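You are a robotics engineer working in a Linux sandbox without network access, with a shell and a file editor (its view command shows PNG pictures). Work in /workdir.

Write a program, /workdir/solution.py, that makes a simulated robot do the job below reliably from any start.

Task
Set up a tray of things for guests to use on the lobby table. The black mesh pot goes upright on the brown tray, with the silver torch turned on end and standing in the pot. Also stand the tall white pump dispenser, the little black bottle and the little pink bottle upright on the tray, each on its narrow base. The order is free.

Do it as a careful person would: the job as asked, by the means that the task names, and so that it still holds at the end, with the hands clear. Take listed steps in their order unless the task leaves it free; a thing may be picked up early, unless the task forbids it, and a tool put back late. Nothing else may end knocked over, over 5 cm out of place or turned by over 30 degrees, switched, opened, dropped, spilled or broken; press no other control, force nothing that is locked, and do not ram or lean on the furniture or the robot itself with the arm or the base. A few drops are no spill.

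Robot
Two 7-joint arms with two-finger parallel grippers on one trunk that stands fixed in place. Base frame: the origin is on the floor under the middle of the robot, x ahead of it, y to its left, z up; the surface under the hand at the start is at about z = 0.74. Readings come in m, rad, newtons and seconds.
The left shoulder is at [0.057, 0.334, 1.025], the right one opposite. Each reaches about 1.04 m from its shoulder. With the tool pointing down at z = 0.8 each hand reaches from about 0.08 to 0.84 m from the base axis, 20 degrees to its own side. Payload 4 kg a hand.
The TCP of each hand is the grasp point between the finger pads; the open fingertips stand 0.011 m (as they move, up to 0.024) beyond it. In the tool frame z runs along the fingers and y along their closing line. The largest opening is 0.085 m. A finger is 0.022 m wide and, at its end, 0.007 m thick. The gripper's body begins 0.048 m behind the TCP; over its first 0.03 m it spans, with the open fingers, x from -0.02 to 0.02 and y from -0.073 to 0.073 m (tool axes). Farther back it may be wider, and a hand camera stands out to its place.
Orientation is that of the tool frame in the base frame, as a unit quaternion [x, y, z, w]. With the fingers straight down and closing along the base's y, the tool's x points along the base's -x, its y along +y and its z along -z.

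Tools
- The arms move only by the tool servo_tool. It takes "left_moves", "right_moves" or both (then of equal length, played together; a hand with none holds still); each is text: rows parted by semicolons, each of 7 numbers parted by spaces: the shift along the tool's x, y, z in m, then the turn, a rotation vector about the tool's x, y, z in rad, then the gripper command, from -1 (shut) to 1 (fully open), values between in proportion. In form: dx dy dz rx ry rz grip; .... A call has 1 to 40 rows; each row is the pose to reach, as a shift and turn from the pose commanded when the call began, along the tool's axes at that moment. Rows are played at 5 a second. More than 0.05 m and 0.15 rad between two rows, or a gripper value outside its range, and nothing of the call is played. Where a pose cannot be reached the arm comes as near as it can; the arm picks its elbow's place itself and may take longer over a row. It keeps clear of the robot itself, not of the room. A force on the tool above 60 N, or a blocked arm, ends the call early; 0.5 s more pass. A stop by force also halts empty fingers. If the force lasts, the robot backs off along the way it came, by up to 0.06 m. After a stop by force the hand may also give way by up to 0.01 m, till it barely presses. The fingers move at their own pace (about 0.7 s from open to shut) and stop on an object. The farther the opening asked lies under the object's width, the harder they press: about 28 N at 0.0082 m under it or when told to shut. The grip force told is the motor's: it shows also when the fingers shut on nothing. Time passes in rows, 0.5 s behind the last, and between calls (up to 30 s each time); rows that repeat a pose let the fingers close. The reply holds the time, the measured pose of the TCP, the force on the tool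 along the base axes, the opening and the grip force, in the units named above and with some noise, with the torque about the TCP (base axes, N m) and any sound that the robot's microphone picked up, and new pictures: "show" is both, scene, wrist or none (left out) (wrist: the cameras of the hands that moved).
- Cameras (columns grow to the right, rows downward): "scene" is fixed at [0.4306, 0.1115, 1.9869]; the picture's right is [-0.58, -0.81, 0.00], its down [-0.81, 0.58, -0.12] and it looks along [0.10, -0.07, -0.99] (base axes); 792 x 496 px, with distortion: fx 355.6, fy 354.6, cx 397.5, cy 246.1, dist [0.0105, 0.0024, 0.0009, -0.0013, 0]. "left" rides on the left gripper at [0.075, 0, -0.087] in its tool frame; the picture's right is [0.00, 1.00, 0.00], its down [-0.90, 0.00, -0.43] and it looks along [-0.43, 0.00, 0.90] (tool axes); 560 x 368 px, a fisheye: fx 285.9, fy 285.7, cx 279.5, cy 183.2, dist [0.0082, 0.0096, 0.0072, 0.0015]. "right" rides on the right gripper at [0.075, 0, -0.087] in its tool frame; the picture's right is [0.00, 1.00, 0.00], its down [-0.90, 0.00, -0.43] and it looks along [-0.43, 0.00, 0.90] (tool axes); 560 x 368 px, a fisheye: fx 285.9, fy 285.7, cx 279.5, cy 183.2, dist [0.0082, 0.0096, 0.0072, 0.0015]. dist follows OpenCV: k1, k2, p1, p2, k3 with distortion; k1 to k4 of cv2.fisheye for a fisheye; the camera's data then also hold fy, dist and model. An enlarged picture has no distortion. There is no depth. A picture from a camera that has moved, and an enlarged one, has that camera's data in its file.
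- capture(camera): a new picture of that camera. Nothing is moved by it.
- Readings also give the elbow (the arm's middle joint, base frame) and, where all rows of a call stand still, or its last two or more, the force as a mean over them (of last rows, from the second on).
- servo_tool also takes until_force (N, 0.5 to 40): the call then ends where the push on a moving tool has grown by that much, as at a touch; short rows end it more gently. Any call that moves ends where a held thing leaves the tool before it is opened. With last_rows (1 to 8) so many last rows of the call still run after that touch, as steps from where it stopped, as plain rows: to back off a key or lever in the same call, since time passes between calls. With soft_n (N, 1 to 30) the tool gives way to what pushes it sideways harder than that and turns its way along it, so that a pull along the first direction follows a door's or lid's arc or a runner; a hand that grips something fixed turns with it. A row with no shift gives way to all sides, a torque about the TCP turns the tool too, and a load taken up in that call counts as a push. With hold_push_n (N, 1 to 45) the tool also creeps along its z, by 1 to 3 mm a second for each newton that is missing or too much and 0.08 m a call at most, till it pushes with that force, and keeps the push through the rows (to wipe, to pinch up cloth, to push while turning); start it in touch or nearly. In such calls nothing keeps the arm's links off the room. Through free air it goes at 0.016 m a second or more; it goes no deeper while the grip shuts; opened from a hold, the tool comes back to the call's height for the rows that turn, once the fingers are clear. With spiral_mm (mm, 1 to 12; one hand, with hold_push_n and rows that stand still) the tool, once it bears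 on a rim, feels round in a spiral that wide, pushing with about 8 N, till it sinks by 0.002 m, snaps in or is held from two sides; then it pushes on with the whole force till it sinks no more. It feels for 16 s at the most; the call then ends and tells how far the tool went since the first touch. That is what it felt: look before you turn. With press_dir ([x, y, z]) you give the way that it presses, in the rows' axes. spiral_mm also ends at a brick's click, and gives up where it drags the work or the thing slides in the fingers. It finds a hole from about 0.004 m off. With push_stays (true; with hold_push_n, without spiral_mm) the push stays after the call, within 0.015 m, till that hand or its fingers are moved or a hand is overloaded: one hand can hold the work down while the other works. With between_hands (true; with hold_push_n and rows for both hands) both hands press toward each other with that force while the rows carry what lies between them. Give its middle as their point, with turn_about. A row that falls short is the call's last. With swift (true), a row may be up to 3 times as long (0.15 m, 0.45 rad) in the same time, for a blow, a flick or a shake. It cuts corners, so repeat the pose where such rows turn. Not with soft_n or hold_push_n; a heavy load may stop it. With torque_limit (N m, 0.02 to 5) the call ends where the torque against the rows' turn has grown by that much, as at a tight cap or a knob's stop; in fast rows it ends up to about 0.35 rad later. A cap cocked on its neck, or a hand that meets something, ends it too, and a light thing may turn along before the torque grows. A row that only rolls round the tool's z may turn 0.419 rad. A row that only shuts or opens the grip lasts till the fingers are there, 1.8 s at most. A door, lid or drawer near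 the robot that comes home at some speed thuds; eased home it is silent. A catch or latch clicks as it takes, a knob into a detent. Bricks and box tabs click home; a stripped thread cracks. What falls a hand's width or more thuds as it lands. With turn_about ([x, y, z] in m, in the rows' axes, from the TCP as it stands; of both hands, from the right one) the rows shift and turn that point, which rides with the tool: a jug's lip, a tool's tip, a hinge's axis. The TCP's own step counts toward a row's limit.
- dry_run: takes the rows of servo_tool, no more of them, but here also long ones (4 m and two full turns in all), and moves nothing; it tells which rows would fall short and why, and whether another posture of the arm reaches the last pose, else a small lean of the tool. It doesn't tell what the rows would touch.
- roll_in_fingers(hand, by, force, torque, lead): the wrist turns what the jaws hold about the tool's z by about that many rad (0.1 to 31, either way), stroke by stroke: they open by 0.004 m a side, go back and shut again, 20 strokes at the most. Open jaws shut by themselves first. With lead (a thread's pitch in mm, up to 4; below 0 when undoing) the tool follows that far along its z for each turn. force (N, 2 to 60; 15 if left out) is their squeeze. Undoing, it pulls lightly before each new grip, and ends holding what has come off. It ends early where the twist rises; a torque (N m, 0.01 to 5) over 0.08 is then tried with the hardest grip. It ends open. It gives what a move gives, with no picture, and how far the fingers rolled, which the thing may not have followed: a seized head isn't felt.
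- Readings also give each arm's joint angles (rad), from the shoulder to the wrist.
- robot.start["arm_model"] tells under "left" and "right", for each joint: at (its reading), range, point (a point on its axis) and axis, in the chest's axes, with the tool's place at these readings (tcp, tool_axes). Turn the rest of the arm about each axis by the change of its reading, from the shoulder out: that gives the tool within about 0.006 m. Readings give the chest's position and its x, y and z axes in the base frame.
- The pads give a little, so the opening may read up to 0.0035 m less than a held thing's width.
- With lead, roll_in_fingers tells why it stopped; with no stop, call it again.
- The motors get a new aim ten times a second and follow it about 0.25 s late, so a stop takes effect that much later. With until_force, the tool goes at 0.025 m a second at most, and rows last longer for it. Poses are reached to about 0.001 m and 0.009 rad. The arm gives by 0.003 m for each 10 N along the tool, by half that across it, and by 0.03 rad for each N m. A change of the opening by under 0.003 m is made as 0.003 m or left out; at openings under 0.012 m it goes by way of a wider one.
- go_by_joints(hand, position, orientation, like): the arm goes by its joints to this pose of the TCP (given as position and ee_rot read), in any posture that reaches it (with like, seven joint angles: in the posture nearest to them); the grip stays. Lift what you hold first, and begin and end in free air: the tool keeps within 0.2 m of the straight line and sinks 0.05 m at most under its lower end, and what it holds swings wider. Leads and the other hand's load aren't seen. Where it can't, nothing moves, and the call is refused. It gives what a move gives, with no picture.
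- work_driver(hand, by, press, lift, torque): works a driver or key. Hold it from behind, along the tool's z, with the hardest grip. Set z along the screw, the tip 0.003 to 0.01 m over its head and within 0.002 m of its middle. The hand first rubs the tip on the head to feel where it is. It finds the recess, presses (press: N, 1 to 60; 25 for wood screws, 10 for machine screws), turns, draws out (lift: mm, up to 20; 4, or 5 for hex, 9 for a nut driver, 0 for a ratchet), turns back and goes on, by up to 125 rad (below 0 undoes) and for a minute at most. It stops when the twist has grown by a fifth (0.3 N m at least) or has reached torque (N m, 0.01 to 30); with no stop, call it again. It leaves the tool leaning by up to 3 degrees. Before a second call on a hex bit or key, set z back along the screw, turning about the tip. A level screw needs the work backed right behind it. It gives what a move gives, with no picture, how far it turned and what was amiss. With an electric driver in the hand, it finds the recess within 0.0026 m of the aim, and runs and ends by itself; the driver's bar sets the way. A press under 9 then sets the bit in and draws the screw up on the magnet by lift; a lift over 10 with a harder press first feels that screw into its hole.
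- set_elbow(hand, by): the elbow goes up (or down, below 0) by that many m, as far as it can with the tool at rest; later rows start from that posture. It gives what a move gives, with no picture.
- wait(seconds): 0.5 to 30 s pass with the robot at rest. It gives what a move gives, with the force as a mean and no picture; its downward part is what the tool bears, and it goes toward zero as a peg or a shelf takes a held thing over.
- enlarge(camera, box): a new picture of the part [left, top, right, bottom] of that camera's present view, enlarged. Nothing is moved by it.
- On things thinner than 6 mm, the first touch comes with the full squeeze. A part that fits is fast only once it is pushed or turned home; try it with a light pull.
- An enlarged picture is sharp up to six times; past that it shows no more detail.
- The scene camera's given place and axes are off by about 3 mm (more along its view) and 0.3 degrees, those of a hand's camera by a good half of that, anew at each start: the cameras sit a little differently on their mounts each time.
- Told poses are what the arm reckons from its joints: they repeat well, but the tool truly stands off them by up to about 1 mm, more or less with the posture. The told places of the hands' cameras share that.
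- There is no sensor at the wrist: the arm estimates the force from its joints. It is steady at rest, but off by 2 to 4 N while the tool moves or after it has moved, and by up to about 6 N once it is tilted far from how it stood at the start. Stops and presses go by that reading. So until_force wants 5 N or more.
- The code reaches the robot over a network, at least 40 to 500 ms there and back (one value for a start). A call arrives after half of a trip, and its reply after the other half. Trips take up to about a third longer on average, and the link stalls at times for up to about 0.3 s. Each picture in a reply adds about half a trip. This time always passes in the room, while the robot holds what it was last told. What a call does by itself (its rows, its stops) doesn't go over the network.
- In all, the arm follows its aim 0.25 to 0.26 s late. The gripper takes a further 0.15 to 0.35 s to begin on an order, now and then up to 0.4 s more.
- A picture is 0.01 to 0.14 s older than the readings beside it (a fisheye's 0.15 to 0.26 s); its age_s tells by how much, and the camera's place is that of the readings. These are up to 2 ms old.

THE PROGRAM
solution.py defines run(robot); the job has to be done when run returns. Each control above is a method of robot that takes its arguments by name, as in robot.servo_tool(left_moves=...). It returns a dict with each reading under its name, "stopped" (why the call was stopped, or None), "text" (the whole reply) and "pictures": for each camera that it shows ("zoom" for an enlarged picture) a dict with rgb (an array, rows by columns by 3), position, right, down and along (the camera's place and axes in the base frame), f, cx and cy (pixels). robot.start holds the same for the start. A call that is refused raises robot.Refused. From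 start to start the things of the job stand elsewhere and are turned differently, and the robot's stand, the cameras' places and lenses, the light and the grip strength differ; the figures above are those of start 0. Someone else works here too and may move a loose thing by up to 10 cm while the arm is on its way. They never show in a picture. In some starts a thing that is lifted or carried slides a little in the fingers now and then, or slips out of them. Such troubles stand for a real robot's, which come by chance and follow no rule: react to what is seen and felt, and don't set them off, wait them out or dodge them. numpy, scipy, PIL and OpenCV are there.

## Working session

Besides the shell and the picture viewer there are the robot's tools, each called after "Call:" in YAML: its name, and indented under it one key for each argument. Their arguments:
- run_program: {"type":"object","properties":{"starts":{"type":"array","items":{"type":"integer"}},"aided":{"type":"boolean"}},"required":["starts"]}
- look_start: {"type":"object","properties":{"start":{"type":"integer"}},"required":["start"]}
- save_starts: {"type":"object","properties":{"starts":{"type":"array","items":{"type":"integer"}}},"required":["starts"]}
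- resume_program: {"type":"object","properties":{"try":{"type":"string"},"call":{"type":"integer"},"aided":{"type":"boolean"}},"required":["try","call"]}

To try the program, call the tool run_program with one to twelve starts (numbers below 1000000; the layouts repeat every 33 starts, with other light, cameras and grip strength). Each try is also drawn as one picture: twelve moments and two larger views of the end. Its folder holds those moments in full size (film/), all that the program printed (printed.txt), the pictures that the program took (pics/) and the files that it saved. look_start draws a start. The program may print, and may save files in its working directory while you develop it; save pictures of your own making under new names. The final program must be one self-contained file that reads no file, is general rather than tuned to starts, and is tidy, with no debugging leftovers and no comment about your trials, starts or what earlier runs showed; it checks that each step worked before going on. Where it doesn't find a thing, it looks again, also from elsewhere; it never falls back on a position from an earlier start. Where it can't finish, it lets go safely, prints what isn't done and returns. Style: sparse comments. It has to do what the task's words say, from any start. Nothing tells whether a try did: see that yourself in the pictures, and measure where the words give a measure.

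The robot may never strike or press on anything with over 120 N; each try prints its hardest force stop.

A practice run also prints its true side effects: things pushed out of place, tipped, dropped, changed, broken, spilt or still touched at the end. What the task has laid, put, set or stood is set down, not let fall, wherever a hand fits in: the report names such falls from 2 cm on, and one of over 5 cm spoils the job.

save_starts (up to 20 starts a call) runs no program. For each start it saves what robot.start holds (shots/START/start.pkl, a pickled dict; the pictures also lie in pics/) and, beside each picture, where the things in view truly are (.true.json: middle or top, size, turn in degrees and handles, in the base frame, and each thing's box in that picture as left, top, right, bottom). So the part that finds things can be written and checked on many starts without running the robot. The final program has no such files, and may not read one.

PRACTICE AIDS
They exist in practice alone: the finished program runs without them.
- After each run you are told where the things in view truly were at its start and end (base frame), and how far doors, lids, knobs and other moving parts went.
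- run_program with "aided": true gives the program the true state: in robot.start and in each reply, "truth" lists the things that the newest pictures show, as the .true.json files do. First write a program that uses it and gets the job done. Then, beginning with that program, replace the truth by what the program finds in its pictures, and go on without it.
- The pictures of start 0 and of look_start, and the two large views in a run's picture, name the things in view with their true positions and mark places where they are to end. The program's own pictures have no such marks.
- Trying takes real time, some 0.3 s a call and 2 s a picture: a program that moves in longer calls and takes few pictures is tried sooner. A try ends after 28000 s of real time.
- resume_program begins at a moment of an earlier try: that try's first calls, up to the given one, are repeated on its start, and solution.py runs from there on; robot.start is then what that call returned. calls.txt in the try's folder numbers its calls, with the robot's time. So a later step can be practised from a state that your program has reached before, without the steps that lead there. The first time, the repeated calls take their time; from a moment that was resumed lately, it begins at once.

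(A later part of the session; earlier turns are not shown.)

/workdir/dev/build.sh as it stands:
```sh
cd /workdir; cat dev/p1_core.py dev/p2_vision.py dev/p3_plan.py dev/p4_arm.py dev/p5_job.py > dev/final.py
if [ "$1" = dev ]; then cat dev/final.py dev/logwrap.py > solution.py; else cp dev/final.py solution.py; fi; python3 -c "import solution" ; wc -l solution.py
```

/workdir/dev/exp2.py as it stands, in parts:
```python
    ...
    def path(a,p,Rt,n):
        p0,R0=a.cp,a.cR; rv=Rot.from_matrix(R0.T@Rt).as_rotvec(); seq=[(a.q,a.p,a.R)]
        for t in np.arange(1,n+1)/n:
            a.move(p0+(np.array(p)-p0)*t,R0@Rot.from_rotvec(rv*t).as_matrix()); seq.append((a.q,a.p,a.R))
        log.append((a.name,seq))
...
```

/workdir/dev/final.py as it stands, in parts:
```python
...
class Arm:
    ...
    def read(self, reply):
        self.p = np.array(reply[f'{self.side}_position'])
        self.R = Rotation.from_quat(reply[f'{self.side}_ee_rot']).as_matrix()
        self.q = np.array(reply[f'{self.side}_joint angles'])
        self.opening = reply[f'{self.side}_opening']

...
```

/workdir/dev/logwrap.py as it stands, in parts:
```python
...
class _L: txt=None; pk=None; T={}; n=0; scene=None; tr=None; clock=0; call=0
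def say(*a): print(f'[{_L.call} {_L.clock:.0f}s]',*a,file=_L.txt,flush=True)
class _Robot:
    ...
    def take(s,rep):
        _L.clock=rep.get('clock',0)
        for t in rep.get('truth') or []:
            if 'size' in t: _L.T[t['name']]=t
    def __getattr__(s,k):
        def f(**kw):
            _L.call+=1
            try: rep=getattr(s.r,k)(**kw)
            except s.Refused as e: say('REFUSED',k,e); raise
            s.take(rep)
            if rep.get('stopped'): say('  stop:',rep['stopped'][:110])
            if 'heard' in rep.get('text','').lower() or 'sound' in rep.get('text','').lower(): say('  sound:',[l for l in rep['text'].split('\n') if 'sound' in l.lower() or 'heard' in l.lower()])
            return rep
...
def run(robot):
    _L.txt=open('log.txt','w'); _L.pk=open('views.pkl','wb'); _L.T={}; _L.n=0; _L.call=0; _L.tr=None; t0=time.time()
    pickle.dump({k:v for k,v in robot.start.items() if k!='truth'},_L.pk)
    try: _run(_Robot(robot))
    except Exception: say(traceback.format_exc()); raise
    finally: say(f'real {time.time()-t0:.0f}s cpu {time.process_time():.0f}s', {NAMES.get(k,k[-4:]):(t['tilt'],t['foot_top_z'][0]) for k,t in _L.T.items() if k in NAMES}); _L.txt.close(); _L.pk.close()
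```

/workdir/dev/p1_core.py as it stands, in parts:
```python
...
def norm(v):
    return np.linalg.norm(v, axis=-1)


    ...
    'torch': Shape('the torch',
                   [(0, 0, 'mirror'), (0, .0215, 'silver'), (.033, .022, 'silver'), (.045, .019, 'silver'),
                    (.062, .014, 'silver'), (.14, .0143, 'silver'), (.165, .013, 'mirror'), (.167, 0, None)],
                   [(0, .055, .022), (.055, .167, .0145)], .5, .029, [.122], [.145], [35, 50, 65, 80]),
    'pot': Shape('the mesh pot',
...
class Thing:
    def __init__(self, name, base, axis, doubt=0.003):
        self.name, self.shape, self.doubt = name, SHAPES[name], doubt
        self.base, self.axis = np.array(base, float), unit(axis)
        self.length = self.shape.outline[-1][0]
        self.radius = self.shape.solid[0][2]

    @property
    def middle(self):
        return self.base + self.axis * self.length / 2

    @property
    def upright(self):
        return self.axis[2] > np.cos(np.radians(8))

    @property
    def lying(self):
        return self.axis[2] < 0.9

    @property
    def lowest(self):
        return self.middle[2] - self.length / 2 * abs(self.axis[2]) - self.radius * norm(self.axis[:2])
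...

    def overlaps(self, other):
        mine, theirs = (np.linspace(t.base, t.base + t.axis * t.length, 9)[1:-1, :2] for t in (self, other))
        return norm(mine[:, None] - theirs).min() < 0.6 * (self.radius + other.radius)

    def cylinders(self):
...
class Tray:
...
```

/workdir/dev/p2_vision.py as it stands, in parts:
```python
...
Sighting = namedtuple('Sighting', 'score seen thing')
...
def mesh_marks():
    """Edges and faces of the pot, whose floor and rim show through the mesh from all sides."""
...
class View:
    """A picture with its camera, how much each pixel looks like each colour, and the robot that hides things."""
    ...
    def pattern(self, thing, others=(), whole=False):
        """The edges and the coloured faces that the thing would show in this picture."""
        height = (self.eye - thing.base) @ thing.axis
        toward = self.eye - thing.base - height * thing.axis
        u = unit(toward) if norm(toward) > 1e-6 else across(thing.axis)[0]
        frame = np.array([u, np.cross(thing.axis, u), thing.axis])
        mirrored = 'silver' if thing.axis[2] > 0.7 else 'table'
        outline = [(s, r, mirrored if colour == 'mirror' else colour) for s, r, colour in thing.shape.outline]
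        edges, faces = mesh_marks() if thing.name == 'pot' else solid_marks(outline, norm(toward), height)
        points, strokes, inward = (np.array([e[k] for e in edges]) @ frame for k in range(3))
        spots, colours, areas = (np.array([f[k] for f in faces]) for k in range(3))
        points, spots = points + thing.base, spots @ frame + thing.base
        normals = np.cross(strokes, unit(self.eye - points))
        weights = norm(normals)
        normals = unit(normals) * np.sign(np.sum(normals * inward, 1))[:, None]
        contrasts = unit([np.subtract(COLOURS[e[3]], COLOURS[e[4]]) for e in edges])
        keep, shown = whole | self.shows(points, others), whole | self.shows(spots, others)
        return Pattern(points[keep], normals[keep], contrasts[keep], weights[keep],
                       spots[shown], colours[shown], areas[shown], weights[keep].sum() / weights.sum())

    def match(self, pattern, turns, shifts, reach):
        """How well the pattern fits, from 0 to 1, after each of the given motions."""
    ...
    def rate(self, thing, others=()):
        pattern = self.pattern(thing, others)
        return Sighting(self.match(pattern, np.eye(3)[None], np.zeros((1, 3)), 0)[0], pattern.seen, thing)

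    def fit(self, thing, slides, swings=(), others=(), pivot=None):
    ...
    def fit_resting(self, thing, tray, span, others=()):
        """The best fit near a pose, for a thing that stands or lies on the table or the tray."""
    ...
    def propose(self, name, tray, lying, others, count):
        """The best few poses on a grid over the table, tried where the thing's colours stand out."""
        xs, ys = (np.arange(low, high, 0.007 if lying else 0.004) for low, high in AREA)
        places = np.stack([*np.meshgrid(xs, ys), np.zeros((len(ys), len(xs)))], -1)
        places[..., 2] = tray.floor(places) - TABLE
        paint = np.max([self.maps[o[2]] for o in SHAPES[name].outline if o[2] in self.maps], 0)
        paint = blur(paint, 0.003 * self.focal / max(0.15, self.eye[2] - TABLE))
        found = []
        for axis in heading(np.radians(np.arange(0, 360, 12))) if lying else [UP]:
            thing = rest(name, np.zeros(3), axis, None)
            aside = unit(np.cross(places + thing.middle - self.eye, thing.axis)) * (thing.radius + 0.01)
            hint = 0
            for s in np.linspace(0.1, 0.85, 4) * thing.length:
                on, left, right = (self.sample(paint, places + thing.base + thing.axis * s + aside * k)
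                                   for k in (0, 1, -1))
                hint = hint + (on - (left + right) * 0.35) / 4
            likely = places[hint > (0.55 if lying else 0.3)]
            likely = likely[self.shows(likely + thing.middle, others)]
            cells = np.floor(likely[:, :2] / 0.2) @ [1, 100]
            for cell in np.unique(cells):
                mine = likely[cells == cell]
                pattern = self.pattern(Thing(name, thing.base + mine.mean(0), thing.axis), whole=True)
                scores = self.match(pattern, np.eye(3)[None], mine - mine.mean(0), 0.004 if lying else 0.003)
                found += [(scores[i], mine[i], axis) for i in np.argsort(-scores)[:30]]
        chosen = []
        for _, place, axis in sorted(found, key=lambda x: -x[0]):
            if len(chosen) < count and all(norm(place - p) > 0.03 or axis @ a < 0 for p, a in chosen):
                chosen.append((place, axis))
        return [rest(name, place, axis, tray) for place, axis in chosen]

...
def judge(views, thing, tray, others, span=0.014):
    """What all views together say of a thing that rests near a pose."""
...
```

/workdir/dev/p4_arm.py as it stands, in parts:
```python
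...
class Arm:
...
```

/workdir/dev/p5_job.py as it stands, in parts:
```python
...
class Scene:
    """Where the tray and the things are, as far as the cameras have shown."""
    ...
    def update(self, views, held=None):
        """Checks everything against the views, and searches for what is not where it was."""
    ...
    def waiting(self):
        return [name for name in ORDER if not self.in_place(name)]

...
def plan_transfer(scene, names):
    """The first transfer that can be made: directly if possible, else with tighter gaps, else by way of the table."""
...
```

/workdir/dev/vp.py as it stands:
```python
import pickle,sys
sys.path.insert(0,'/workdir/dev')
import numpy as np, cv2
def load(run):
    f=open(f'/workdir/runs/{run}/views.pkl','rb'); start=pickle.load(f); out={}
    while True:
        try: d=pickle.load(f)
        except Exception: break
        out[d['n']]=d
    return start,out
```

View /workdir/v/a.png

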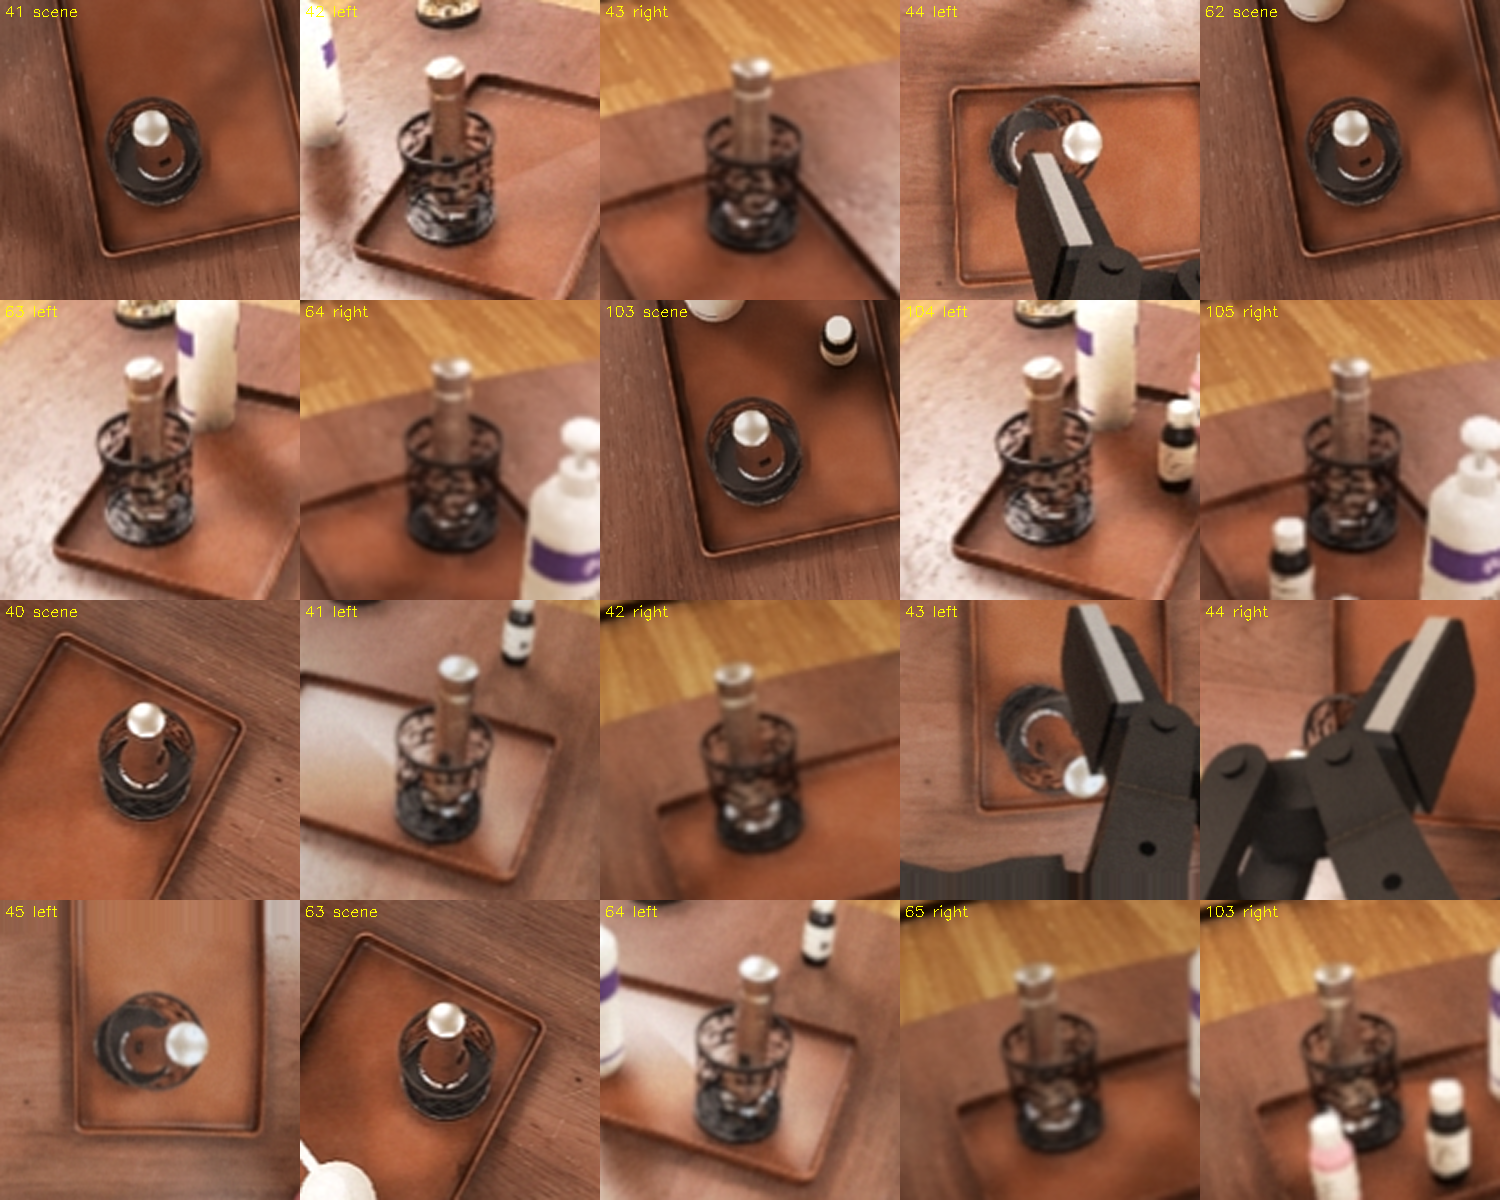

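```bash
cd /workdir; ls -la --time-style=full-iso runs/008_*/film.png runs/008_*/solution.py runs/009_*/film.png runs/009_start0/solution.py runs/011_*/film.png runs/011_*/solution.py | awk '{print $7,$9}'; head -30 runs/011_start200/calls.txt; df -h /workdir | tail -1; du -sh runs
```

```text
00:00:00.000000000 runs/008_start100/film.png
08:52:43.332577828 runs/008_start100/solution.py
00:00:00.000000000 runs/008_start101/film.png
08:54:25.504149237 runs/008_start101/solution.py
00:00:00.000000000 runs/008_start103/film.png
08:52:43.294850077 runs/008_start103/solution.py
00:00:00.000000000 runs/008_start104/film.png
08:52:44.682252563 runs/008_start104/solution.py
00:00:00.000000000 runs/008_start105/film.png
08:52:44.526214372 runs/008_start105/solution.py
00:00:00.000000000 runs/008_start106/film.png
08:54:28.060128465 runs/008_start106/solution.py
00:00:00.000000000 runs/009_start0/film.png
09:14:22.824441186 runs/009_start0/solution.py
00:00:00.000000000 runs/009_start1/film.png
00:00:00.000000000 runs/009_start10/film.png
00:00:00.000000000 runs/009_start11/film.png
00:00:00.000000000 runs/009_start12/film.png
00:00:00.000000000 runs/009_start2/film.png
00:00:00.000000000 runs/009_start4/film.png
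00:00:00.000000000 runs/009_start5/film.png
00:00:00.000000000 runs/009_start6/film.png
00:00:00.000000000 runs/009_start7/film.png
00:00:00.000000000 runs/009_start8/film.png
00:00:00.000000000 runs/009_start9/film.png
00:00:00.000000000 runs/011_start200/film.png
09:47:26.981611045 runs/011_start200/solution.py
00:00:00.000000000 runs/011_start201/film.png
09:47:27.531615198 runs/011_start201/solution.py
1 4.0 s go_by_joints
2 7.6 s go_by_joints
3 7.7 s enlarge
4 7.8 s capture
5 7.8 s capture
6 30.6 s go_by_joints
7 32.8 s servo_tool
8 32.8 s enlarge
9 32.9 s capture
10 33.2 s capture
11 35.7 s servo_tool
12 35.8 s enlarge
13 35.9 s capture
14 36.0 s capture
15 38.6 s servo_tool
16 38.7 s capture
17 40.9 s servo_tool
18 40.9 s capture
19 42.6 s servo_tool
20 42.6 s capture
21 44.4 s servo_tool
22 44.5 s capture
23 45.5 s servo_tool
24 45.6 s capture
25 46.8 s servo_tool
26 46.8 s capture
27 48.0 s servo_tool
28 48.0 s capture
29 49.2 s servo_tool
30 49.3 s capture
/dev/vda        252G  2.7G   79G   4% /
1.2G	runs
```

```bash
cd /workdir; python3 - <<'E'
import re
p='dev/p2_vision.py'; s=open(p).read()
old=s[s.index("        mirrored = 'silver' if thing.axis[2] > 0.7"):s.index("        edges, faces = mesh_marks() if")]
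new="""        bright = {'shiny end': thing.axis[2] > 0.7, 'shiny side': thing.axis[2] <= 0.7}
        outline = [(s, r, ('silver' if bright[colour] else 'table') if colour in bright else colour)
                   for s, r, colour in thing.shape.outline]
"""
s=s.replace(old,new); open(p,'w').write(s)
p='dev/p1_core.py'; s=open(p).read()
old=s[s.index("                   [(0, 0, 'mirror')"):s.index("                   [(0, .055, .022)")]
new="""                   [(0, 0, 'shiny end'), (0, .0215, 'shiny side'), (.033, .022, 'shiny side'),
                    (.045, .019, 'shiny side'), (.062, .014, 'shiny side'), (.14, .0143, 'shiny side'),
                    (.165, .0143, 'shiny end'), (.167, 0, None)],
"""
s=s.replace(old,new); open(p,'w').write(s)
E
sh dev/build.sh dev
cat > dev/rp.py <<'E'
"""replay of looks: rp.py run [first] [last]"""
import sys,re,time; sys.path.insert(0,'/workdir/dev')
from vp import *
import final as S
np.set_printoptions(precision=3,suppress=True,linewidth=200)
NAMES={'pen pot':'pot','torch':'torch','hand gel pump bottle':'pump','shoe spray bottle':'black','lotion bottle':'pink','desk bell':'bell'}
def view(d): return S.View(d['pic'],d['balls'],d['error'])
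def looks(run):
    return [int(m) for m in re.findall(r'look#(\d+)',open(f'/workdir/runs/{run}/log.txt').read())]
def group(V,n):
    k=n
    while V[k]['cam']!='scene': k-=1
    return [V[i] for i in range(k,n+1)]
def state(d):
    return (S.Tray(*d['tray']) if d['tray'] else None),{k:S.Thing(k,*t) for k,t in d['things'].items()}
E
python3 - <<'E'
import sys; sys.path.insert(0,'dev')
from rp import *
for run in ('011_start200','011_start201'):
    st,V=load(run)
    for n in looks(run):
        g=group(V,n); d=g[0]
        if d['truth']['torch']['tilt']<80 or d['truth']['torch']['foot_top_z'][0]>.76: 
            if n>30 or n<20: continue
        tray,T=state(d); views=[view(x) for x in g]; T.pop('torch',None)
        if 'pot' not in T: continue
        th=S.Thing('torch',T['pot'].base,S.UP); others=list(T.values())
        r=S.judge(views,th,tray,others,.03)
        c=np.array(d['truth']['torch']['centre'])
        print(n,f'{r.score:.2f} {r.seen:.1f} e{np.linalg.norm((r.thing.base-c)[:2])*1000:.0f}',[f'{s.score:.2f}({s.seen:.1f}) e{np.linalg.norm((s.thing.base-c)[:2])*1000:.0f}' for s in [v.fit_resting(th,tray,.03,others) for v in views]])
E
```

```text
1347 solution.py
24 0.26 1.0 e247 ['0.15(1.0) e316', '0.50(1.0) e246', '0.17(1.0) e287']
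27 0.32 1.0 e303 ['0.15(1.0) e313', '0.59(1.0) e303', '0.16(1.0) e286']
30 0.16 1.0 e295 ['0.15(1.0) e314', '0.00(0.0) e277', '0.16(1.0) e286']
43 0.90 1.0 e5 ['0.98(1.0) e7', '0.94(1.0) e7', '0.83(1.0) e2']
44 0.92 1.0 e3 ['0.98(1.0) e7', '0.94(1.0) e7', '0.83(1.0) e2', '0.97(1.0) e2']
47 0.91 1.0 e5 ['0.98(1.0) e7', '0.92(1.0) e6', '0.00(0.0) e4']
50 0.92 1.0 e4 ['0.98(1.0) e7', '0.92(1.0) e5', '0.00(0.0) e4']
61 0.86 1.0 e3 ['0.98(1.0) e7', '0.93(1.0) e6', '0.75(1.0) e1']
64 0.90 1.0 e4 ['0.98(1.0) e7', '0.94(1.0) e6', '0.83(1.0) e3']
65 0.92 1.0 e3 ['0.98(1.0) e7', '0.94(1.0) e6', '0.83(1.0) e3', '0.97(1.0) e2']
68 0.92 1.0 e4 ['0.97(1.0) e7', '0.92(1.0) e8', '0.93(1.0) e4']
71 0.92 1.0 e5 ['0.98(1.0) e7', '0.93(1.0) e7', '0.00(0.0) e4']
84 0.92 1.0 e5 ['0.98(1.0) e7', '0.93(1.0) e7', '0.00(0.0) e4']
87 0.90 1.0 e5 ['0.98(1.0) e7', '0.94(1.0) e8', '0.83(1.0) e1']
90 0.90 1.0 e5 ['0.94(1.0) e6', '0.93(1.0) e7', '0.92(0.5) e1']
93 0.92 1.0 e6 ['0.98(1.0) e7', '0.93(1.0) e8', '0.00(0.0) e4']
102 0.92 1.0 e5 ['0.98(1.0) e7', '0.94(1.0) e7', '0.00(0.0) e4']
105 0.89 1.0 e4 ['0.98(1.0) e7', '0.94(1.0) e7', '0.80(1.0) e1']
23 0.23 1.0 e263 ['0.17(1.0) e203', '0.33(1.0) e266', '0.16(1.0) e201']
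26 0.18 1.0 e208 ['0.18(1.0) e199', '0.00(0.0) e228', '0.17(1.0) e217']
29 0.18 1.0 e200 ['0.17(1.0) e200', '0.00(0.0) e206', '0.17(1.0) e201']
42 0.89 1.0 e8 ['0.98(1.0) e6', '0.94(1.0) e10', '0.82(1.0) e9']
43 0.90 1.0 e8 ['0.98(1.0) e6', '0.94(1.0) e10', '0.82(1.0) e9', '0.97(0.4) e7']
44 0.90 1.0 e8 ['0.98(1.0) e6', '0.94(1.0) e10', '0.82(1.0) e9', '0.97(0.4) e7', '0.00(0.0) e2']
45 0.91 1.0 e8 ['0.98(1.0) e6', '0.94(1.0) e10', '0.82(1.0) e9', '0.97(0.4) e7', '0.00(0.0) e2', '0.96(1.0) e8']
48 0.84 1.0 e6 ['0.97(1.0) e6', '0.00(0.0) e5', '0.75(1.0) e9']
51 0.87 1.0 e7 ['0.97(1.0) e6', '0.00(0.0) e5', '0.82(1.0) e9']
62 0.89 1.0 e7 ['0.97(1.0) e6', '0.00(0.0) e5', '0.86(1.0) e9']
65 0.89 1.0 e7 ['0.97(1.0) e5', '0.95(1.0) e9', '0.80(1.0) e9']
68 0.92 1.0 e8 ['0.98(1.0) e5', '0.94(1.0) e9', '0.00(0.0) e5']
71 0.92 1.0 e8 ['0.98(1.0) e6', '0.94(1.0) e9', '0.00(0.0) e5']
81 0.91 1.0 e7 ['0.96(1.0) e5', '0.93(1.0) e8', '0.00(0.0) e5']
84 0.86 1.0 e10 ['0.98(1.0) e6', '0.86(1.0) e20', '0.78(1.0) e9']
87 0.85 1.0 e5 ['0.91(1.0) e4', '0.95(0.4) e5', '0.82(1.0) e8']
90 0.87 1.0 e6 ['0.96(1.0) e5', '0.00(0.0) e4', '0.83(1.0) e8']
100 0.87 1.0 e5 ['0.94(1.0) e5', '0.00(0.0) e4', '0.00(0.0) e4']
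103 0.86 1.0 e9 ['0.98(1.0) e6', '0.86(1.0) e19', '0.79(1.0) e10']
```

```bash
cd /workdir; python3 - <<'E'
p='dev/p2_vision.py'; s=open(p).read()
old="""        return Sighting(self.match(pattern, np.eye(3)[None], np.zeros((1, 3)), 0)[0], pattern.seen, thing)
"""
new="""        score = self.match(pattern, np.eye(3)[None], np.zeros((1, 3)), 0)[0]
        only_a_cap = thing.name == 'torch' and not thing.lying
        return Sighting(score ** 2.5 if only_a_cap else score, pattern.seen, thing)
"""
assert old in s; s=s.replace(old,new); open(p,'w').write(s)
p='dev/logwrap.py'; s=open(p).read()
s=s.replace("""            try: rep=getattr(s.r,k)(**kw)
""","""            t0=time.time()
            try: rep=getattr(s.r,k)(**kw); k2=k+kw.get('camera','')[:1]; _L.rt[k2]=_L.rt.get(k2,np.zeros(2))+[1,time.time()-t0]
""").replace("call=0\ndef say","call=0; rt={}\ndef say").replace("_L.clock=rep.get('clock',0)","_L.clock=rep.get('clock') or _L.clock")
s=s.replace("cpu {time.process_time():.0f}s',","cpu {time.process_time():.0f}s', {k:v.round().tolist() for k,v in _L.rt.items()},")
s=s.replace("say('  stop:',rep['stopped'][:110])","'as much as was asked' in rep['stopped'] or say('  stop:',rep['stopped'][:200])")
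open(p,'w').write(s)
E
sh dev/build.sh dev; rm -rf runs/011_start200/pics runs/011_start201/pics
```

```text
1350 solution.py
```

Call:
run_program:
  starts: [100,103,104,202]
  aided: true

```text
start 100: the program crashed; ended at 10 s after 5 calls; force stops 0; side effects: none; picture: runs/012_start100/film.png
truly, at the start (base frame, m): pen pot middle [0.563, 0.237, 0.789], turned -110.0 degrees; guest room tray middle [0.574, 0.002, 0.75], turned 86.0 degrees; torch middle [0.328, 0.075, 0.762], turned 116.0 degrees; hand gel pump bottle middle [0.838, 0.182, 0.825], turned 0.0 degrees; shoe spray bottle middle [0.397, -0.196, 0.787], turned 43.0 degrees; lotion bottle middle [0.295, -0.193, 0.787], turned 178.0 degrees
truly, at the end (base frame, m): pen pot middle [0.563, 0.237, 0.789], turned -110.0 degrees; guest room tray middle [0.574, 0.002, 0.75], turned 86.0 degrees; torch middle [0.328, 0.075, 0.762], turned 116.0 degrees; dryer stand middle [5.012, 1.408, 0.631], turned -90.0 degrees; hand gel pump bottle middle [0.838, 0.182, 0.825], turned 0.0 degrees; shoe spray bottle middle [0.397, -0.196, 0.787], turned 43.0 degrees; lotion bottle middle [0.295, -0.193, 0.787], turned 178.0 degrees
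Traceback (most recent call last):
  File "solution.py", line 1348, in run
    try: _run(_Robot(robot))
         ~~~~^^^^^^^^^^^^^^^
  File "solution.py", line 1248, in run
    scene.survey()
    ~~~~~~~~~~~~^^
  File "solution.py", line 1039, in survey
    self.update(views)
    ~~~~~~~~~~~^^^^^^^
  File "solution.py", line 1295, in f
    r=old(s,*a,**k)
  File "solution.py", line 1014, in update
    sighting = best_of([doubtful.pop(name), self.find(views, name, others)])
                                            ~~~~~~~~~^^^^^^^^^^^^^^^^^^^^^
  File "solution.py", line 1021, in find
    sightings = search(views, name, self.tray, others, lying=name == 'torch')
  File "solution.py", line 1316, in search
    _sc['?'+name]=None; return _s0(views,name,*a,**k)
                               ~~~^^^^^^^^^^^^^^^^^^^
  File "solution.py", line 593, in search
    for thing in view.propose(name, tray, lying, others, 3)]
                 ~~~~~~~~~~~~^^^^^^^^^^^^^^^^^^^^^^^^^^^^^^
  File "solution.py", line 467, in propose
    paint = np.max([self.maps[o[2]] for o in SHAPES[name].outline if o[2] in self.maps], 0)
ValueError: zero-size array to reduction operation maximum which has no identity

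start 103: the program crashed; ended at 13 s after 7 calls; force stops 0; side effects: none; picture: runs/012_start103/film.png
truly, at the start (base frame, m): pen pot middle [0.728, 0.295, 0.789], turned -80.0 degrees; guest room tray middle [0.535, 0.058, 0.75], turned 64.0 degrees; torch middle [0.386, 0.338, 0.762], turned 99.0 degrees; hand gel pump bottle middle [0.795, 0.044, 0.825], turned 64.0 degrees; shoe spray bottle middle [0.242, -0.137, 0.787], turned 71.0 degrees; lotion bottle middle [0.414, -0.253, 0.787], turned -170.0 degrees; hand gel pump middle [0.803, 0.04, 0.934], slid to -0.0 (shut 0.0, open 0.014)
truly, at the end (base frame, m): pen pot middle [0.728, 0.295, 0.789], turned -80.0 degrees; guest room tray middle [0.535, 0.058, 0.75], turned 64.0 degrees; torch middle [0.386, 0.338, 0.762], turned 99.0 degrees; dryer stand middle [4.962, 1.406, 0.631], turned -90.0 degrees; hand gel pump bottle middle [0.795, 0.044, 0.825], turned 64.0 degrees; shoe spray bottle middle [0.242, -0.137, 0.787], turned 71.0 degrees; lotion bottle middle [0.414, -0.253, 0.787], turned -170.0 degrees
truly, parts that move: hand gel pump slides from 0 (shut) to 14 (open) mm: -0 at the start, -0 to -0 on the way, -0 at the end
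Traceback (most recent call last):
  File "solution.py", line 1348, in run
    try: _run(_Robot(robot))
         ~~~~^^^^^^^^^^^^^^^
  File "solution.py", line 1248, in run
    scene.survey()
    ~~~~~~~~~~~~^^
  File "solution.py", line 1039, in survey
    self.update(views)
    ~~~~~~~~~~~^^^^^^^
  File "solution.py", line 1295, in f
    r=old(s,*a,**k)
  File "solution.py", line 1014, in update
    sighting = best_of([doubtful.pop(name), self.find(views, name, others)])
                                            ~~~~~~~~~^^^^^^^^^^^^^^^^^^^^^
  File "solution.py", line 1021, in find
    sightings = search(views, name, self.tray, others, lying=name == 'torch')
  File "solution.py", line 1316, in search
    _sc['?'+name]=None; return _s0(views,name,*a,**k)
                               ~~~^^^^^^^^^^^^^^^^^^^
  File "solution.py", line 593, in search
    for thing in view.propose(name, tray, lying, others, 3)]
                 ~~~~~~~~~~~~^^^^^^^^^^^^^^^^^^^^^^^^^^^^^^
  File "solution.py", line 467, in propose
    paint = np.max([self.maps[o[2]] for o in SHAPES[name].outline if o[2] in self.maps], 0)
ValueError: zero-size array to reduction operation maximum which has no identity

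start 104: the program crashed; ended at 11 s after 6 calls; force stops 0; side effects: none; picture: runs/012_start104/film.png
truly, at the start (base frame, m): pen pot middle [0.479, 0.333, 0.789], turned 80.0 degrees; guest room tray middle [0.674, 0.059, 0.75], turned -27.0 degrees; torch middle [0.42, 0.182, 0.762], turned 80.0 degrees; hand gel pump bottle middle [0.836, 0.282, 0.825], turned 58.0 degrees; shoe spray bottle middle [0.42, 0.012, 0.787], turned 33.0 degrees; lotion bottle middle [0.493, -0.138, 0.787], turned 104.0 degrees
truly, at the end (base frame, m): pen pot middle [0.479, 0.333, 0.789], turned 80.0 degrees; guest room tray middle [0.674, 0.059, 0.75], turned -27.0 degrees; torch middle [0.42, 0.182, 0.762], turned 80.0 degrees; dryer stand middle [4.962, 1.406, 0.631], turned -90.0 degrees; hand gel pump bottle middle [0.836, 0.282, 0.825], turned 58.0 degrees; shoe spray bottle middle [0.42, 0.012, 0.787], turned 33.0 degrees; lotion bottle middle [0.493, -0.138, 0.787], turned 104.0 degrees
Traceback (most recent call last):
  File "solution.py", line 1348, in run
    try: _run(_Robot(robot))
         ~~~~^^^^^^^^^^^^^^^
  File "solution.py", line 1248, in run
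    scene.survey()
    ~~~~~~~~~~~~^^
  File "solution.py", line 1039, in survey
    self.update(views)
    ~~~~~~~~~~~^^^^^^^
  File "solution.py", line 1295, in f
    r=old(s,*a,**k)
  File "solution.py", line 1014, in update
    sighting = best_of([doubtful.pop(name), self.find(views, name, others)])
                                            ~~~~~~~~~^^^^^^^^^^^^^^^^^^^^^
  File "solution.py", line 1021, in find
    sightings = search(views, name, self.tray, others, lying=name == 'torch')
  File "solution.py", line 1316, in search
    _sc['?'+name]=None; return _s0(views,name,*a,**k)
                               ~~~^^^^^^^^^^^^^^^^^^^
  File "solution.py", line 593, in search
    for thing in view.propose(name, tray, lying, others, 3)]
                 ~~~~~~~~~~~~^^^^^^^^^^^^^^^^^^^^^^^^^^^^^^
  File "solution.py", line 467, in propose
    paint = np.max([self.maps[o[2]] for o in SHAPES[name].outline if o[2] in self.maps], 0)
ValueError: zero-size array to reduction operation maximum which has no identity

start 202: the program crashed; ended at 12 s after 6 calls; force stops 0; side effects: none; picture: runs/012_start202/film.png
truly, at the start (base frame, m): pen pot middle [0.728, 0.295, 0.789], turned -80.0 degrees; guest room tray middle [0.535, 0.058, 0.75], turned 64.0 degrees; torch middle [0.386, 0.338, 0.762], turned 99.0 degrees; hand gel pump bottle middle [0.795, 0.044, 0.825], turned 64.0 degrees; shoe spray bottle middle [0.242, -0.137, 0.787], turned 71.0 degrees; lotion bottle middle [0.414, -0.253, 0.787], turned -170.0 degrees; hand gel pump middle [0.803, 0.04, 0.934], slid to -0.0 (shut 0.0, open 0.014)
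truly, at the end (base frame, m): pen pot middle [0.728, 0.295, 0.789], turned -80.0 degrees; guest room tray middle [0.535, 0.058, 0.75], turned 64.0 degrees; torch middle [0.386, 0.338, 0.762], turned 99.0 degrees; dryer stand middle [4.962, 1.406, 0.631], turned -90.0 degrees; hand gel pump bottle middle [0.795, 0.044, 0.825], turned 64.0 degrees; shoe spray bottle middle [0.242, -0.137, 0.787], turned 71.0 degrees; lotion bottle middle [0.414, -0.253, 0.787], turned -170.0 degrees
truly, parts that move: hand gel pump slides from 0 (shut) to 14 (open) mm: -0 at the start, -0 to -0 on the way, -0 at the end
Traceback (most recent call last):
  File "solution.py", line 1348, in run
    try: _run(_Robot(robot))
         ~~~~^^^^^^^^^^^^^^^
  File "solution.py", line 1248, in run
    scene.survey()
    ~~~~~~~~~~~~^^
  File "solution.py", line 1039, in survey
    self.update(views)
    ~~~~~~~~~~~^^^^^^^
  File "solution.py", line 1295, in f
    r=old(s,*a,**k)
  File "solution.py", line 1014, in update
    sighting = best_of([doubtful.pop(name), self.find(views, name, others)])
                                            ~~~~~~~~~^^^^^^^^^^^^^^^^^^^^^
  File "solution.py", line 1021, in find
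    sightings = search(views, name, self.tray, others, lying=name == 'torch')
  File "solution.py", line 1316, in search
    _sc['?'+name]=None; return _s0(views,name,*a,**k)
                               ~~~^^^^^^^^^^^^^^^^^^^
  File "solution.py", line 593, in search
    for thing in view.propose(name, tray, lying, others, 3)]
                 ~~~~~~~~~~~~^^^^^^^^^^^^^^^^^^^^^^^^^^^^^^
  File "solution.py", line 467, in propose
    paint = np.max([self.maps[o[2]] for o in SHAPES[name].outline if o[2] in self.maps], 0)
ValueError: zero-size array to reduction operation maximum which has no identity
```

```bash
cd /workdir; rm -rf runs/012_*; python3 - <<'E'
p='dev/p1_core.py'; s=open(p).read()
old=s[s.index("                   [(0, 0, 'shiny end')"):s.index("                   [(0, .055, .022)")]
new="""                   [(0, 0, 'table'), (0, .0215, 'silver'), (.033, .022, 'silver'), (.045, .019, 'silver'),
                    (.062, .014, 'silver'), (.14, .0143, 'silver'), (.165, .0143, 'table'), (.167, 0, None)],
"""
s=s.replace(old,new)
s=s.replace("""    @property
    def lowest(self):""","""    @property
    def only_a_cap(self):
        \"\"\"The torch is bright only where it faces up; elsewhere it mirrors the table.\"\"\"
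        return self.name == 'torch' and not self.lying

    @property
    def lowest(self):""")
open(p,'w').write(s)
p='dev/p2_vision.py'; s=open(p).read()
old=s[s.index("        bright = {'shiny end'"):s.index("        edges, faces = mesh_marks() if")]
new="""        swapped = {'silver': 'table', 'table': 'silver'} if thing.only_a_cap else {}
        outline = [(s, r, swapped.get(colour, colour)) for s, r, colour in thing.shape.outline]
"""
s=s.replace(old,new)
s=s.replace("""        only_a_cap = thing.name == 'torch' and not thing.lying
        return Sighting(score ** 2.5 if only_a_cap else""","""        return Sighting(score ** 2.5 if thing.only_a_cap else""")
s=s.replace("""            for s in np.linspace(0.1, 0.85, 4) * thing.length:""","""            for s in (np.ones(4) if thing.only_a_cap else np.linspace(0.1, 0.85, 4)) * thing.length:""")
open(p,'w').write(s)
E
sh dev/build.sh dev
cat >> dev/rp.py <<'E'
class FR:
    class Refused(Exception): pass
    def __init__(s,st): s.start=st
def scene_at(st,d,fresh=False):
    r=FR(st); arms=[S.Arm(r,k) for k in ('left','right')]
    for a in arms: a.p,a.R,a.q,a.opening=d['arms'][a.side]; a.aim=(a.p,a.R)
    sc=S.Scene(r,arms)
    if not fresh: sc.tray,sc.things=state(d)
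    return sc
def report(sc,d):
    o=''
    for k,n in NAMES.items():
        t=sc.things.get(n); x=d['truth'].get(k)
        o+=f' |{n} '+('MISSING' if t is None else ('L'*int(t.lying)+(f"e{np.linalg.norm(t.middle[:2]-x['centre'][:2])*1000:.0f}" if x else str(t.middle[:2]))))
    return o
if __name__=='__main__':
    run=sys.argv[1]; st,V=load(run)
    for n in map(int,sys.argv[2:]):
        g=group(V,n); sc=scene_at(st,g[0],True); t0=time.time(); sc.update([view(x) for x in g]); print(n,report(sc,g[0]),f'{time.time()-t0:.0f}s',sc.waiting())
        if sc.waiting(): tr=S.plan_transfer(sc,sc.waiting()); print(tr and (tr.name,tr.arm.side,tr.grasp.cost))
E
python3 dev/rp.py 011_start200 3 43 105; python3 dev/rp.py 011_start201 42 103
```

```text
1352 solution.py
3  |pot e4 |torch Le0 |pump e3 |black e1 |pink e0 |bell [ 0.798 -0.308] 14s ['pot', 'torch', 'pump', 'black', 'pink']
('pot', 'left', np.float64(0.7842293740730638))
43  |pot MISSING |torch e5 |pump e2 |black e0 |pink e1 |bell e2 16s ['pot', 'torch', 'pump', 'black', 'pink']
('pump', 'right', np.float64(0.9076985105835021))
105  |pot MISSING |torch e5 |pump e3 |black e2 |pink e2 |bell e2 17s ['pot', 'torch']
None
42  |pot MISSING |torch e8 |pump e5 |black e2 |pink e6 |bell e2 18s ['pot', 'torch', 'pump', 'black', 'pink']
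('pump', 'left', np.float64(0.8524851519301635))
103  |pot MISSING |torch e7 |pump e1 |black e1 |pink e2 |bell e2 15s ['pot', 'torch']
None
```

```bash
cd /workdir; python3 - <<'E'
p='dev/p1_core.py'; s=open(p).read()
s=s.replace("""    def overlaps(self, other):
""","""    def overlaps(self, other):
        if {self.name, other.name} == {'torch', 'pot'} and not (self.lying or other.lying):
            return False
""")
open(p,'w').write(s)
E
sh dev/build.sh dev; python3 dev/rp.py 011_start200 105; python3 dev/rp.py 011_start201 103
```

```text
1354 solution.py
105  |pot e3 |torch e5 |pump e3 |black e2 |pink e2 |bell e2 16s []
103  |pot e1 |torch e7 |pump e1 |black e1 |pink e2 |bell e2 16s []
```

Call:
run_program:
  starts: [100,103,104,105]
  aided: true

```text
start 100: the program ran to its end; ended at 570 s after 287 calls; force stops 0; side effects: none; picture: runs/013_start100/film.png
truly, at the start (base frame, m): pen pot middle [0.563, 0.237, 0.789], turned -110.0 degrees; guest room tray middle [0.574, 0.002, 0.75], turned 86.0 degrees; torch middle [0.328, 0.075, 0.762], turned 116.0 degrees; hand gel pump bottle middle [0.838, 0.182, 0.825], turned 0.0 degrees; shoe spray bottle middle [0.397, -0.196, 0.787], turned 43.0 degrees; lotion bottle middle [0.295, -0.193, 0.787], turned 178.0 degrees
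truly, at the end (base frame, m): pen pot middle [0.611, 0.062, 0.793], turned -132.0 degrees; guest room tray middle [0.574, 0.002, 0.75], turned 86.0 degrees; torch middle [0.328, 0.075, 0.762], turned 116.0 degrees; dryer stand middle [5.012, 1.408, 0.631], turned -90.0 degrees; hand gel pump bottle middle [0.611, -0.097, 0.829], turned -23.0 degrees; shoe spray bottle middle [0.512, -0.014, 0.791], turned 31.0 degrees; lotion bottle middle [0.52, 0.11, 0.791], turned -134.0 degrees
truly, parts that move: hand gel pump slides from 0 (shut) to 14 (open) mm: -0 at the start, -0 to -0 on the way, -0 at the end
Setback with the mesh pot: it is no longer where it was.
Setback with the torch: it is not between the fingers.
Setback with the torch: it is not between the fingers.
Setback with the torch: it is not between the fingers.
Setback with the torch: it is not between the fingers.
Setback with the torch: it is not between the fingers.
Setback with the torch: it is not between the fingers.
Not in place: the torch.

start 103: the program ran to its end; ended at 351 s after 199 calls; force stops 0; side effects: none; picture: runs/013_start103/film.png
truly, at the start (base frame, m): pen pot middle [0.728, 0.295, 0.789], turned -80.0 degrees; guest room tray middle [0.535, 0.058, 0.75], turned 64.0 degrees; torch middle [0.386, 0.338, 0.762], turned 99.0 degrees; hand gel pump bottle middle [0.795, 0.044, 0.825], turned 64.0 degrees; shoe spray bottle middle [0.242, -0.137, 0.787], turned 71.0 degrees; lotion bottle middle [0.414, -0.253, 0.787], turned -170.0 degrees; hand gel pump middle [0.803, 0.04, 0.934], slid to -0.0 (shut 0.0, open 0.014)
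truly, at the end (base frame, m): pen pot middle [0.531, -0.012, 0.793], turned -142.0 degrees; guest room tray middle [0.535, 0.058, 0.75], turned 64.0 degrees; torch middle [0.534, -0.009, 0.83], turned -100.0 degrees; dryer stand middle [4.962, 1.406, 0.631], turned -90.0 degrees; hand gel pump bottle middle [0.618, 0.124, 0.829], turned -6.0 degrees; shoe spray bottle middle [0.483, 0.097, 0.791], turned 119.0 degrees; lotion bottle middle [0.432, -0.011, 0.791], turned -133.0 degrees
truly, parts that move: hand gel pump slides from 0 (shut) to 14 (open) mm: -0 at the start, -0 to -0 on the way, -0 at the end
The tray is set.

start 104: the program ran to its end; ended at 378 s after 231 calls; force stops 0; side effects: none; picture: runs/013_start104/film.png
truly, at the start (base frame, m): pen pot middle [0.479, 0.333, 0.789], turned 80.0 degrees; guest room tray middle [0.674, 0.059, 0.75], turned -27.0 degrees; torch middle [0.42, 0.182, 0.762], turned 80.0 degrees; hand gel pump bottle middle [0.836, 0.282, 0.825], turned 58.0 degrees; shoe spray bottle middle [0.42, 0.012, 0.787], turned 33.0 degrees; lotion bottle middle [0.493, -0.138, 0.787], turned 104.0 degrees
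truly, at the end (base frame, m): pen pot middle [0.64, 0.123, 0.793], turned 24.0 degrees; guest room tray middle [0.674, 0.059, 0.75], turned -27.0 degrees; torch middle [0.645, 0.122, 0.83], turned -80.0 degrees; dryer stand middle [4.962, 1.406, 0.631], turned -90.0 degrees; hand gel pump bottle middle [0.783, 0.057, 0.829], turned 106.0 degrees; shoe spray bottle middle [0.658, 0.005, 0.791], turned -3.0 degrees; lotion bottle middle [0.553, 0.057, 0.791], turned 129.0 degrees
truly, parts that move: hand gel pump slides from 0 (shut) to 14 (open) mm: -0 at the start, -0 to -0 on the way, -0 at the end
Setback with the mesh pot: it is no longer where it was.
Setback with the torch: it slipped out of the grip.
The tray is set.

start 105: the program ran to its end; ended at 771 s after 287 calls; force stops 0; side effects: hand gel tipped; hand gel on the floor; hand gel was dropped, not set down; hand gel pump bottle was let fall 92 cm into its place; picture: runs/013_start105/film.png
truly, at the start (base frame, m): pen pot middle [0.66, 0.154, 0.789], turned -173.0 degrees; guest room tray middle [0.469, 0.038, 0.75], turned 86.0 degrees; torch middle [0.277, 0.071, 0.762], turned 89.0 degrees; hand gel pump bottle middle [0.627, -0.124, 0.825], turned -2.0 degrees; shoe spray bottle middle [0.426, -0.219, 0.787], turned -28.0 degrees; lotion bottle middle [0.216, -0.243, 0.787], turned -50.0 degrees; hand gel pump middle [0.627, -0.133, 0.934], slid to -0.0 (shut 0.0, open 0.014); desk bell middle [0.741, -0.21, 0.771], turned -90.0 degrees
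truly, at the end (base frame, m): pen pot middle [0.513, 0.105, 0.793], turned 163.0 degrees; guest room tray middle [0.469, 0.038, 0.75], turned 86.0 degrees; torch middle [0.519, 0.116, 0.83], turned -87.0 degrees; dryer stand middle [4.962, 1.406, 0.631], turned -90.0 degrees; hand gel pump bottle middle [0.6, -0.351, 0.029], turned -59.0 degrees; shoe spray bottle middle [0.41, 0.031, 0.791], turned 9.0 degrees; lotion bottle middle [0.407, -0.061, 0.791], turned -39.0 degrees
truly, parts that move: hand gel pump slides from 0 (shut) to 14 (open) mm: -0 at the start, -0 to -0 on the way, -0 at the end
Setback with the mesh pot: it slipped out of the grip.
Setback with the pump dispenser: it slid in the fingers.
Setback with the pump dispenser: it slipped out of the grip.
Setback with the black bottle: it slipped out of the grip.
Not in place: the pump dispenser.
```

```bash
cd /workdir; rm -rf runs/013_*/pics; sed -n '1,/PUMP/p' runs/013_start100/log.txt | cut -c1-170 | head -42; tail -qn1 runs/013_*/log.txt | cut -c1-220
```

```text
[5 9s]   look#3 tray 0.74 e2 |pump? 0.77 e6 |black? 0.76 e1 |pink? 0.74 e1 |torch? 0.79 e2L |pot? 0.71 e2 |bell? 0.70 
[5 9s] POT left cost 0.8 tilt 15 cam 1   [0.565 0.238 0.74 ] [0. 0. 1.]
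[10 42s]   look#6 tray 0.76 e2 |pump 0.78 e1 |black 0.75 e2 |pink 0.74 e3 |torch 0.77 e1L |pot 0.64 e2 |bell 0.72 
[14 45s]   look#9 tray 0.78 e1 |pump 0.76 e1 |black 0.75 e2 |pink 0.74 e3 |torch 0.75 e2L |pot? 0.71 e3 |bell 0.72 
[14 45s] SETBACK it is no longer where it was
[19 61s]   look#12 tray 0.80 e0 |pump 0.77 e1 |black 0.76 e1 |pink 0.75 e1 |torch 0.79 e2L |pot 0.69 e3 |bell 0.71 
[19 61s] POT left cost 0.8 tilt 15 cam 1   [0.529 0.286 0.74 ] [0. 0. 1.]
[24 77s]   look#15 tray 0.78 e2 |pump 0.77 e0 |black 0.75 e2 |pink 0.74 e2 |torch 0.77 e2L |pot 0.64 e3 |bell 0.72 
[28 80s]   look#18 tray 0.78 e1 |pump 0.75 e0 |black 0.75 e2 |pink 0.73 e2 |torch 0.77 e2L |pot 0.68 e2 |bell 0.73 
[31 87s]    shut op 0.006 rel [-9. 37. 41.] tilt 1 foot 0.74
[34 89s]    leg#21 True 0.89@0 op 0.006 rel [-9. 37. 41.] tilt 1 foot 0.786
[36 92s]    leg#22 True 0.84@0 op 0.006 rel [-9. 36. 41.] tilt 1 foot 0.785
[38 93s]    leg#23 True 0.88@0 op 0.006 rel [-8. 36. 42.] tilt 1 foot 0.785
[40 95s]    leg#24 True 0.94@0 op 0.006 rel [-9. 36. 41.] tilt 1 foot 0.784
[42 96s]    leg#25 True 0.98@0 op 0.006 rel [-9. 37. 41.] tilt 1 foot 0.785
[44 98s]    leg#26 True 0.96@0 op 0.006 rel [-9. 37. 41.] tilt 1 foot 0.785
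[46 100s]    leg#27 True 0.91@0 op 0.006 rel [-8. 37. 41.] tilt 1 foot 0.785
[49 100s]   look#30 tray 0.70 e5 |pump 0.75 e0 |black 0.75 e2 |pink 0.75 e3 |torch 0.78 e2L |bell 0.74 e2
[50 106s]    touch True dz 1 op 0.006
[57 123s]   look#33 tray 0.81 e1 |pump 0.77 e5 |black 0.76 e1 |pink 0.75 e1 |torch 0.79 e2L |pot 0.68 e3 |bell 0.70 e2
[57 123s] TORCH right cost 3.9 tilt 65 cam 1   [0.293 0.15  0.763] [ 0.444 -0.895 -0.05 ]
[62 140s]   look#36 tray 0.83 e2 |pump 0.74 e7 |black 0.73 e1 |pink 0.75 e1 |torch 0.74 e2L |pot 0.66 e3 |bell 0.66 e2
[66 144s]   look#39 tray 0.83 e2 |pump 0.71 e7 |black 0.70 e1 |pink 0.60(0.6) e1 |torch 0.69 e3L |pot 0.65 e3 |bell 0.65 e2
[68 148s] SETBACK it is not between the fingers
[75 167s]   look#43 tray 0.80 e1 |pump 0.77 e5 |black 0.77 e1 |pink 0.75 e1 |torch 0.79 e2L |pot 0.68 e3 |bell 0.71 e2
[75 167s] TORCH right cost 3.9 tilt 65 cam 1   [0.292 0.15  0.763] [ 0.449 -0.892 -0.05 ]
[80 183s]   look#46 tray 0.83 e2 |pump 0.74 e6 |black 0.73 e1 |pink 0.75 e1 |torch 0.74 e2L |pot 0.66 e3 |bell 0.66 e2
[84 188s]   look#49 tray 0.83 e2 |pump 0.71 e7 |black 0.70 e1 |pink 0.61(0.6) e1 |torch 0.69 e3L |pot 0.65 e3 |bell 0.65 e2
[86 192s] SETBACK it is not between the fingers
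[93 211s]   look#53 tray 0.80 e1 |pump 0.77 e5 |black 0.76 e1 |pink 0.75 e1 |torch 0.79 e2L |pot 0.68 e3 |bell 0.71 e2
[93 211s] TORCH right cost 3.9 tilt 65 cam 1   [0.293 0.15  0.763] [ 0.444 -0.895 -0.05 ]
[98 227s]   look#56 tray 0.83 e2 |pump 0.74 e7 |black 0.74 e1 |pink 0.75 e1 |torch 0.74 e3L |pot 0.66 e3 |bell 0.65 e2
[102 232s]   look#59 tray 0.82 e2 |pump 0.71 e7 |black 0.70 e1 |pink 0.60(0.6) e1 |torch 0.68 e2L |pot 0.65 e3 |bell 0.65 e2
[104 236s] SETBACK it is not between the fingers
[111 255s]   look#63 tray 0.80 e1 |pump 0.77 e5 |black 0.76 e1 |pink 0.75 e1 |torch 0.78 e2L |pot 0.68 e3 |bell 0.71 e1
[111 255s] PUMP left cost 0.6 tilt 70 cam 1   [0.843 0.181 0.74 ] [0. 0. 1.]
[287 569s] real 1976s cpu 55s {'go_by_joints': [24.0, 735.0], 'enlarges': [38.0, 99.0], 'capturel': [78.0, 230.0], 'capturer': [44.0, 134.0], 'servo_tool': [103.0, 710.0]} {'pot': (0, 0.744), 'torch': (0, 0.74), 'pump': 
[199 349s] real 1298s cpu 35s {'servo_tool': [78.0, 604.0], 'go_by_joints': [12.0, 272.0], 'enlarges': [21.0, 62.0], 'capturel': [67.0, 236.0], 'capturer': [21.0, 77.0]} {'pot': (0, 0.744), 'torch': (93, 0.745), 'pump': 
[231 378s] real 1429s cpu 45s {'go_by_joints': [16.0, 465.0], 'servo_tool': [87.0, 580.0], 'enlarges': [27.0, 61.0], 'capturel': [64.0, 168.0], 'capturer': [37.0, 98.0]} {'pot': (0, 0.744), 'torch': (93, 0.745), 'pump': 
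[287 771s] real 2935s cpu 160s {'servo_tool': [95.0, 780.0], 'go_by_joints': [48.0, 1556.0], 'enlarges': [29.0, 77.0], 'capturel': [61.0, 179.0], 'capturer': [53.0, 156.0]} {'pot': (0, 0.744), 'torch': (93, 0.745), 'pump
```

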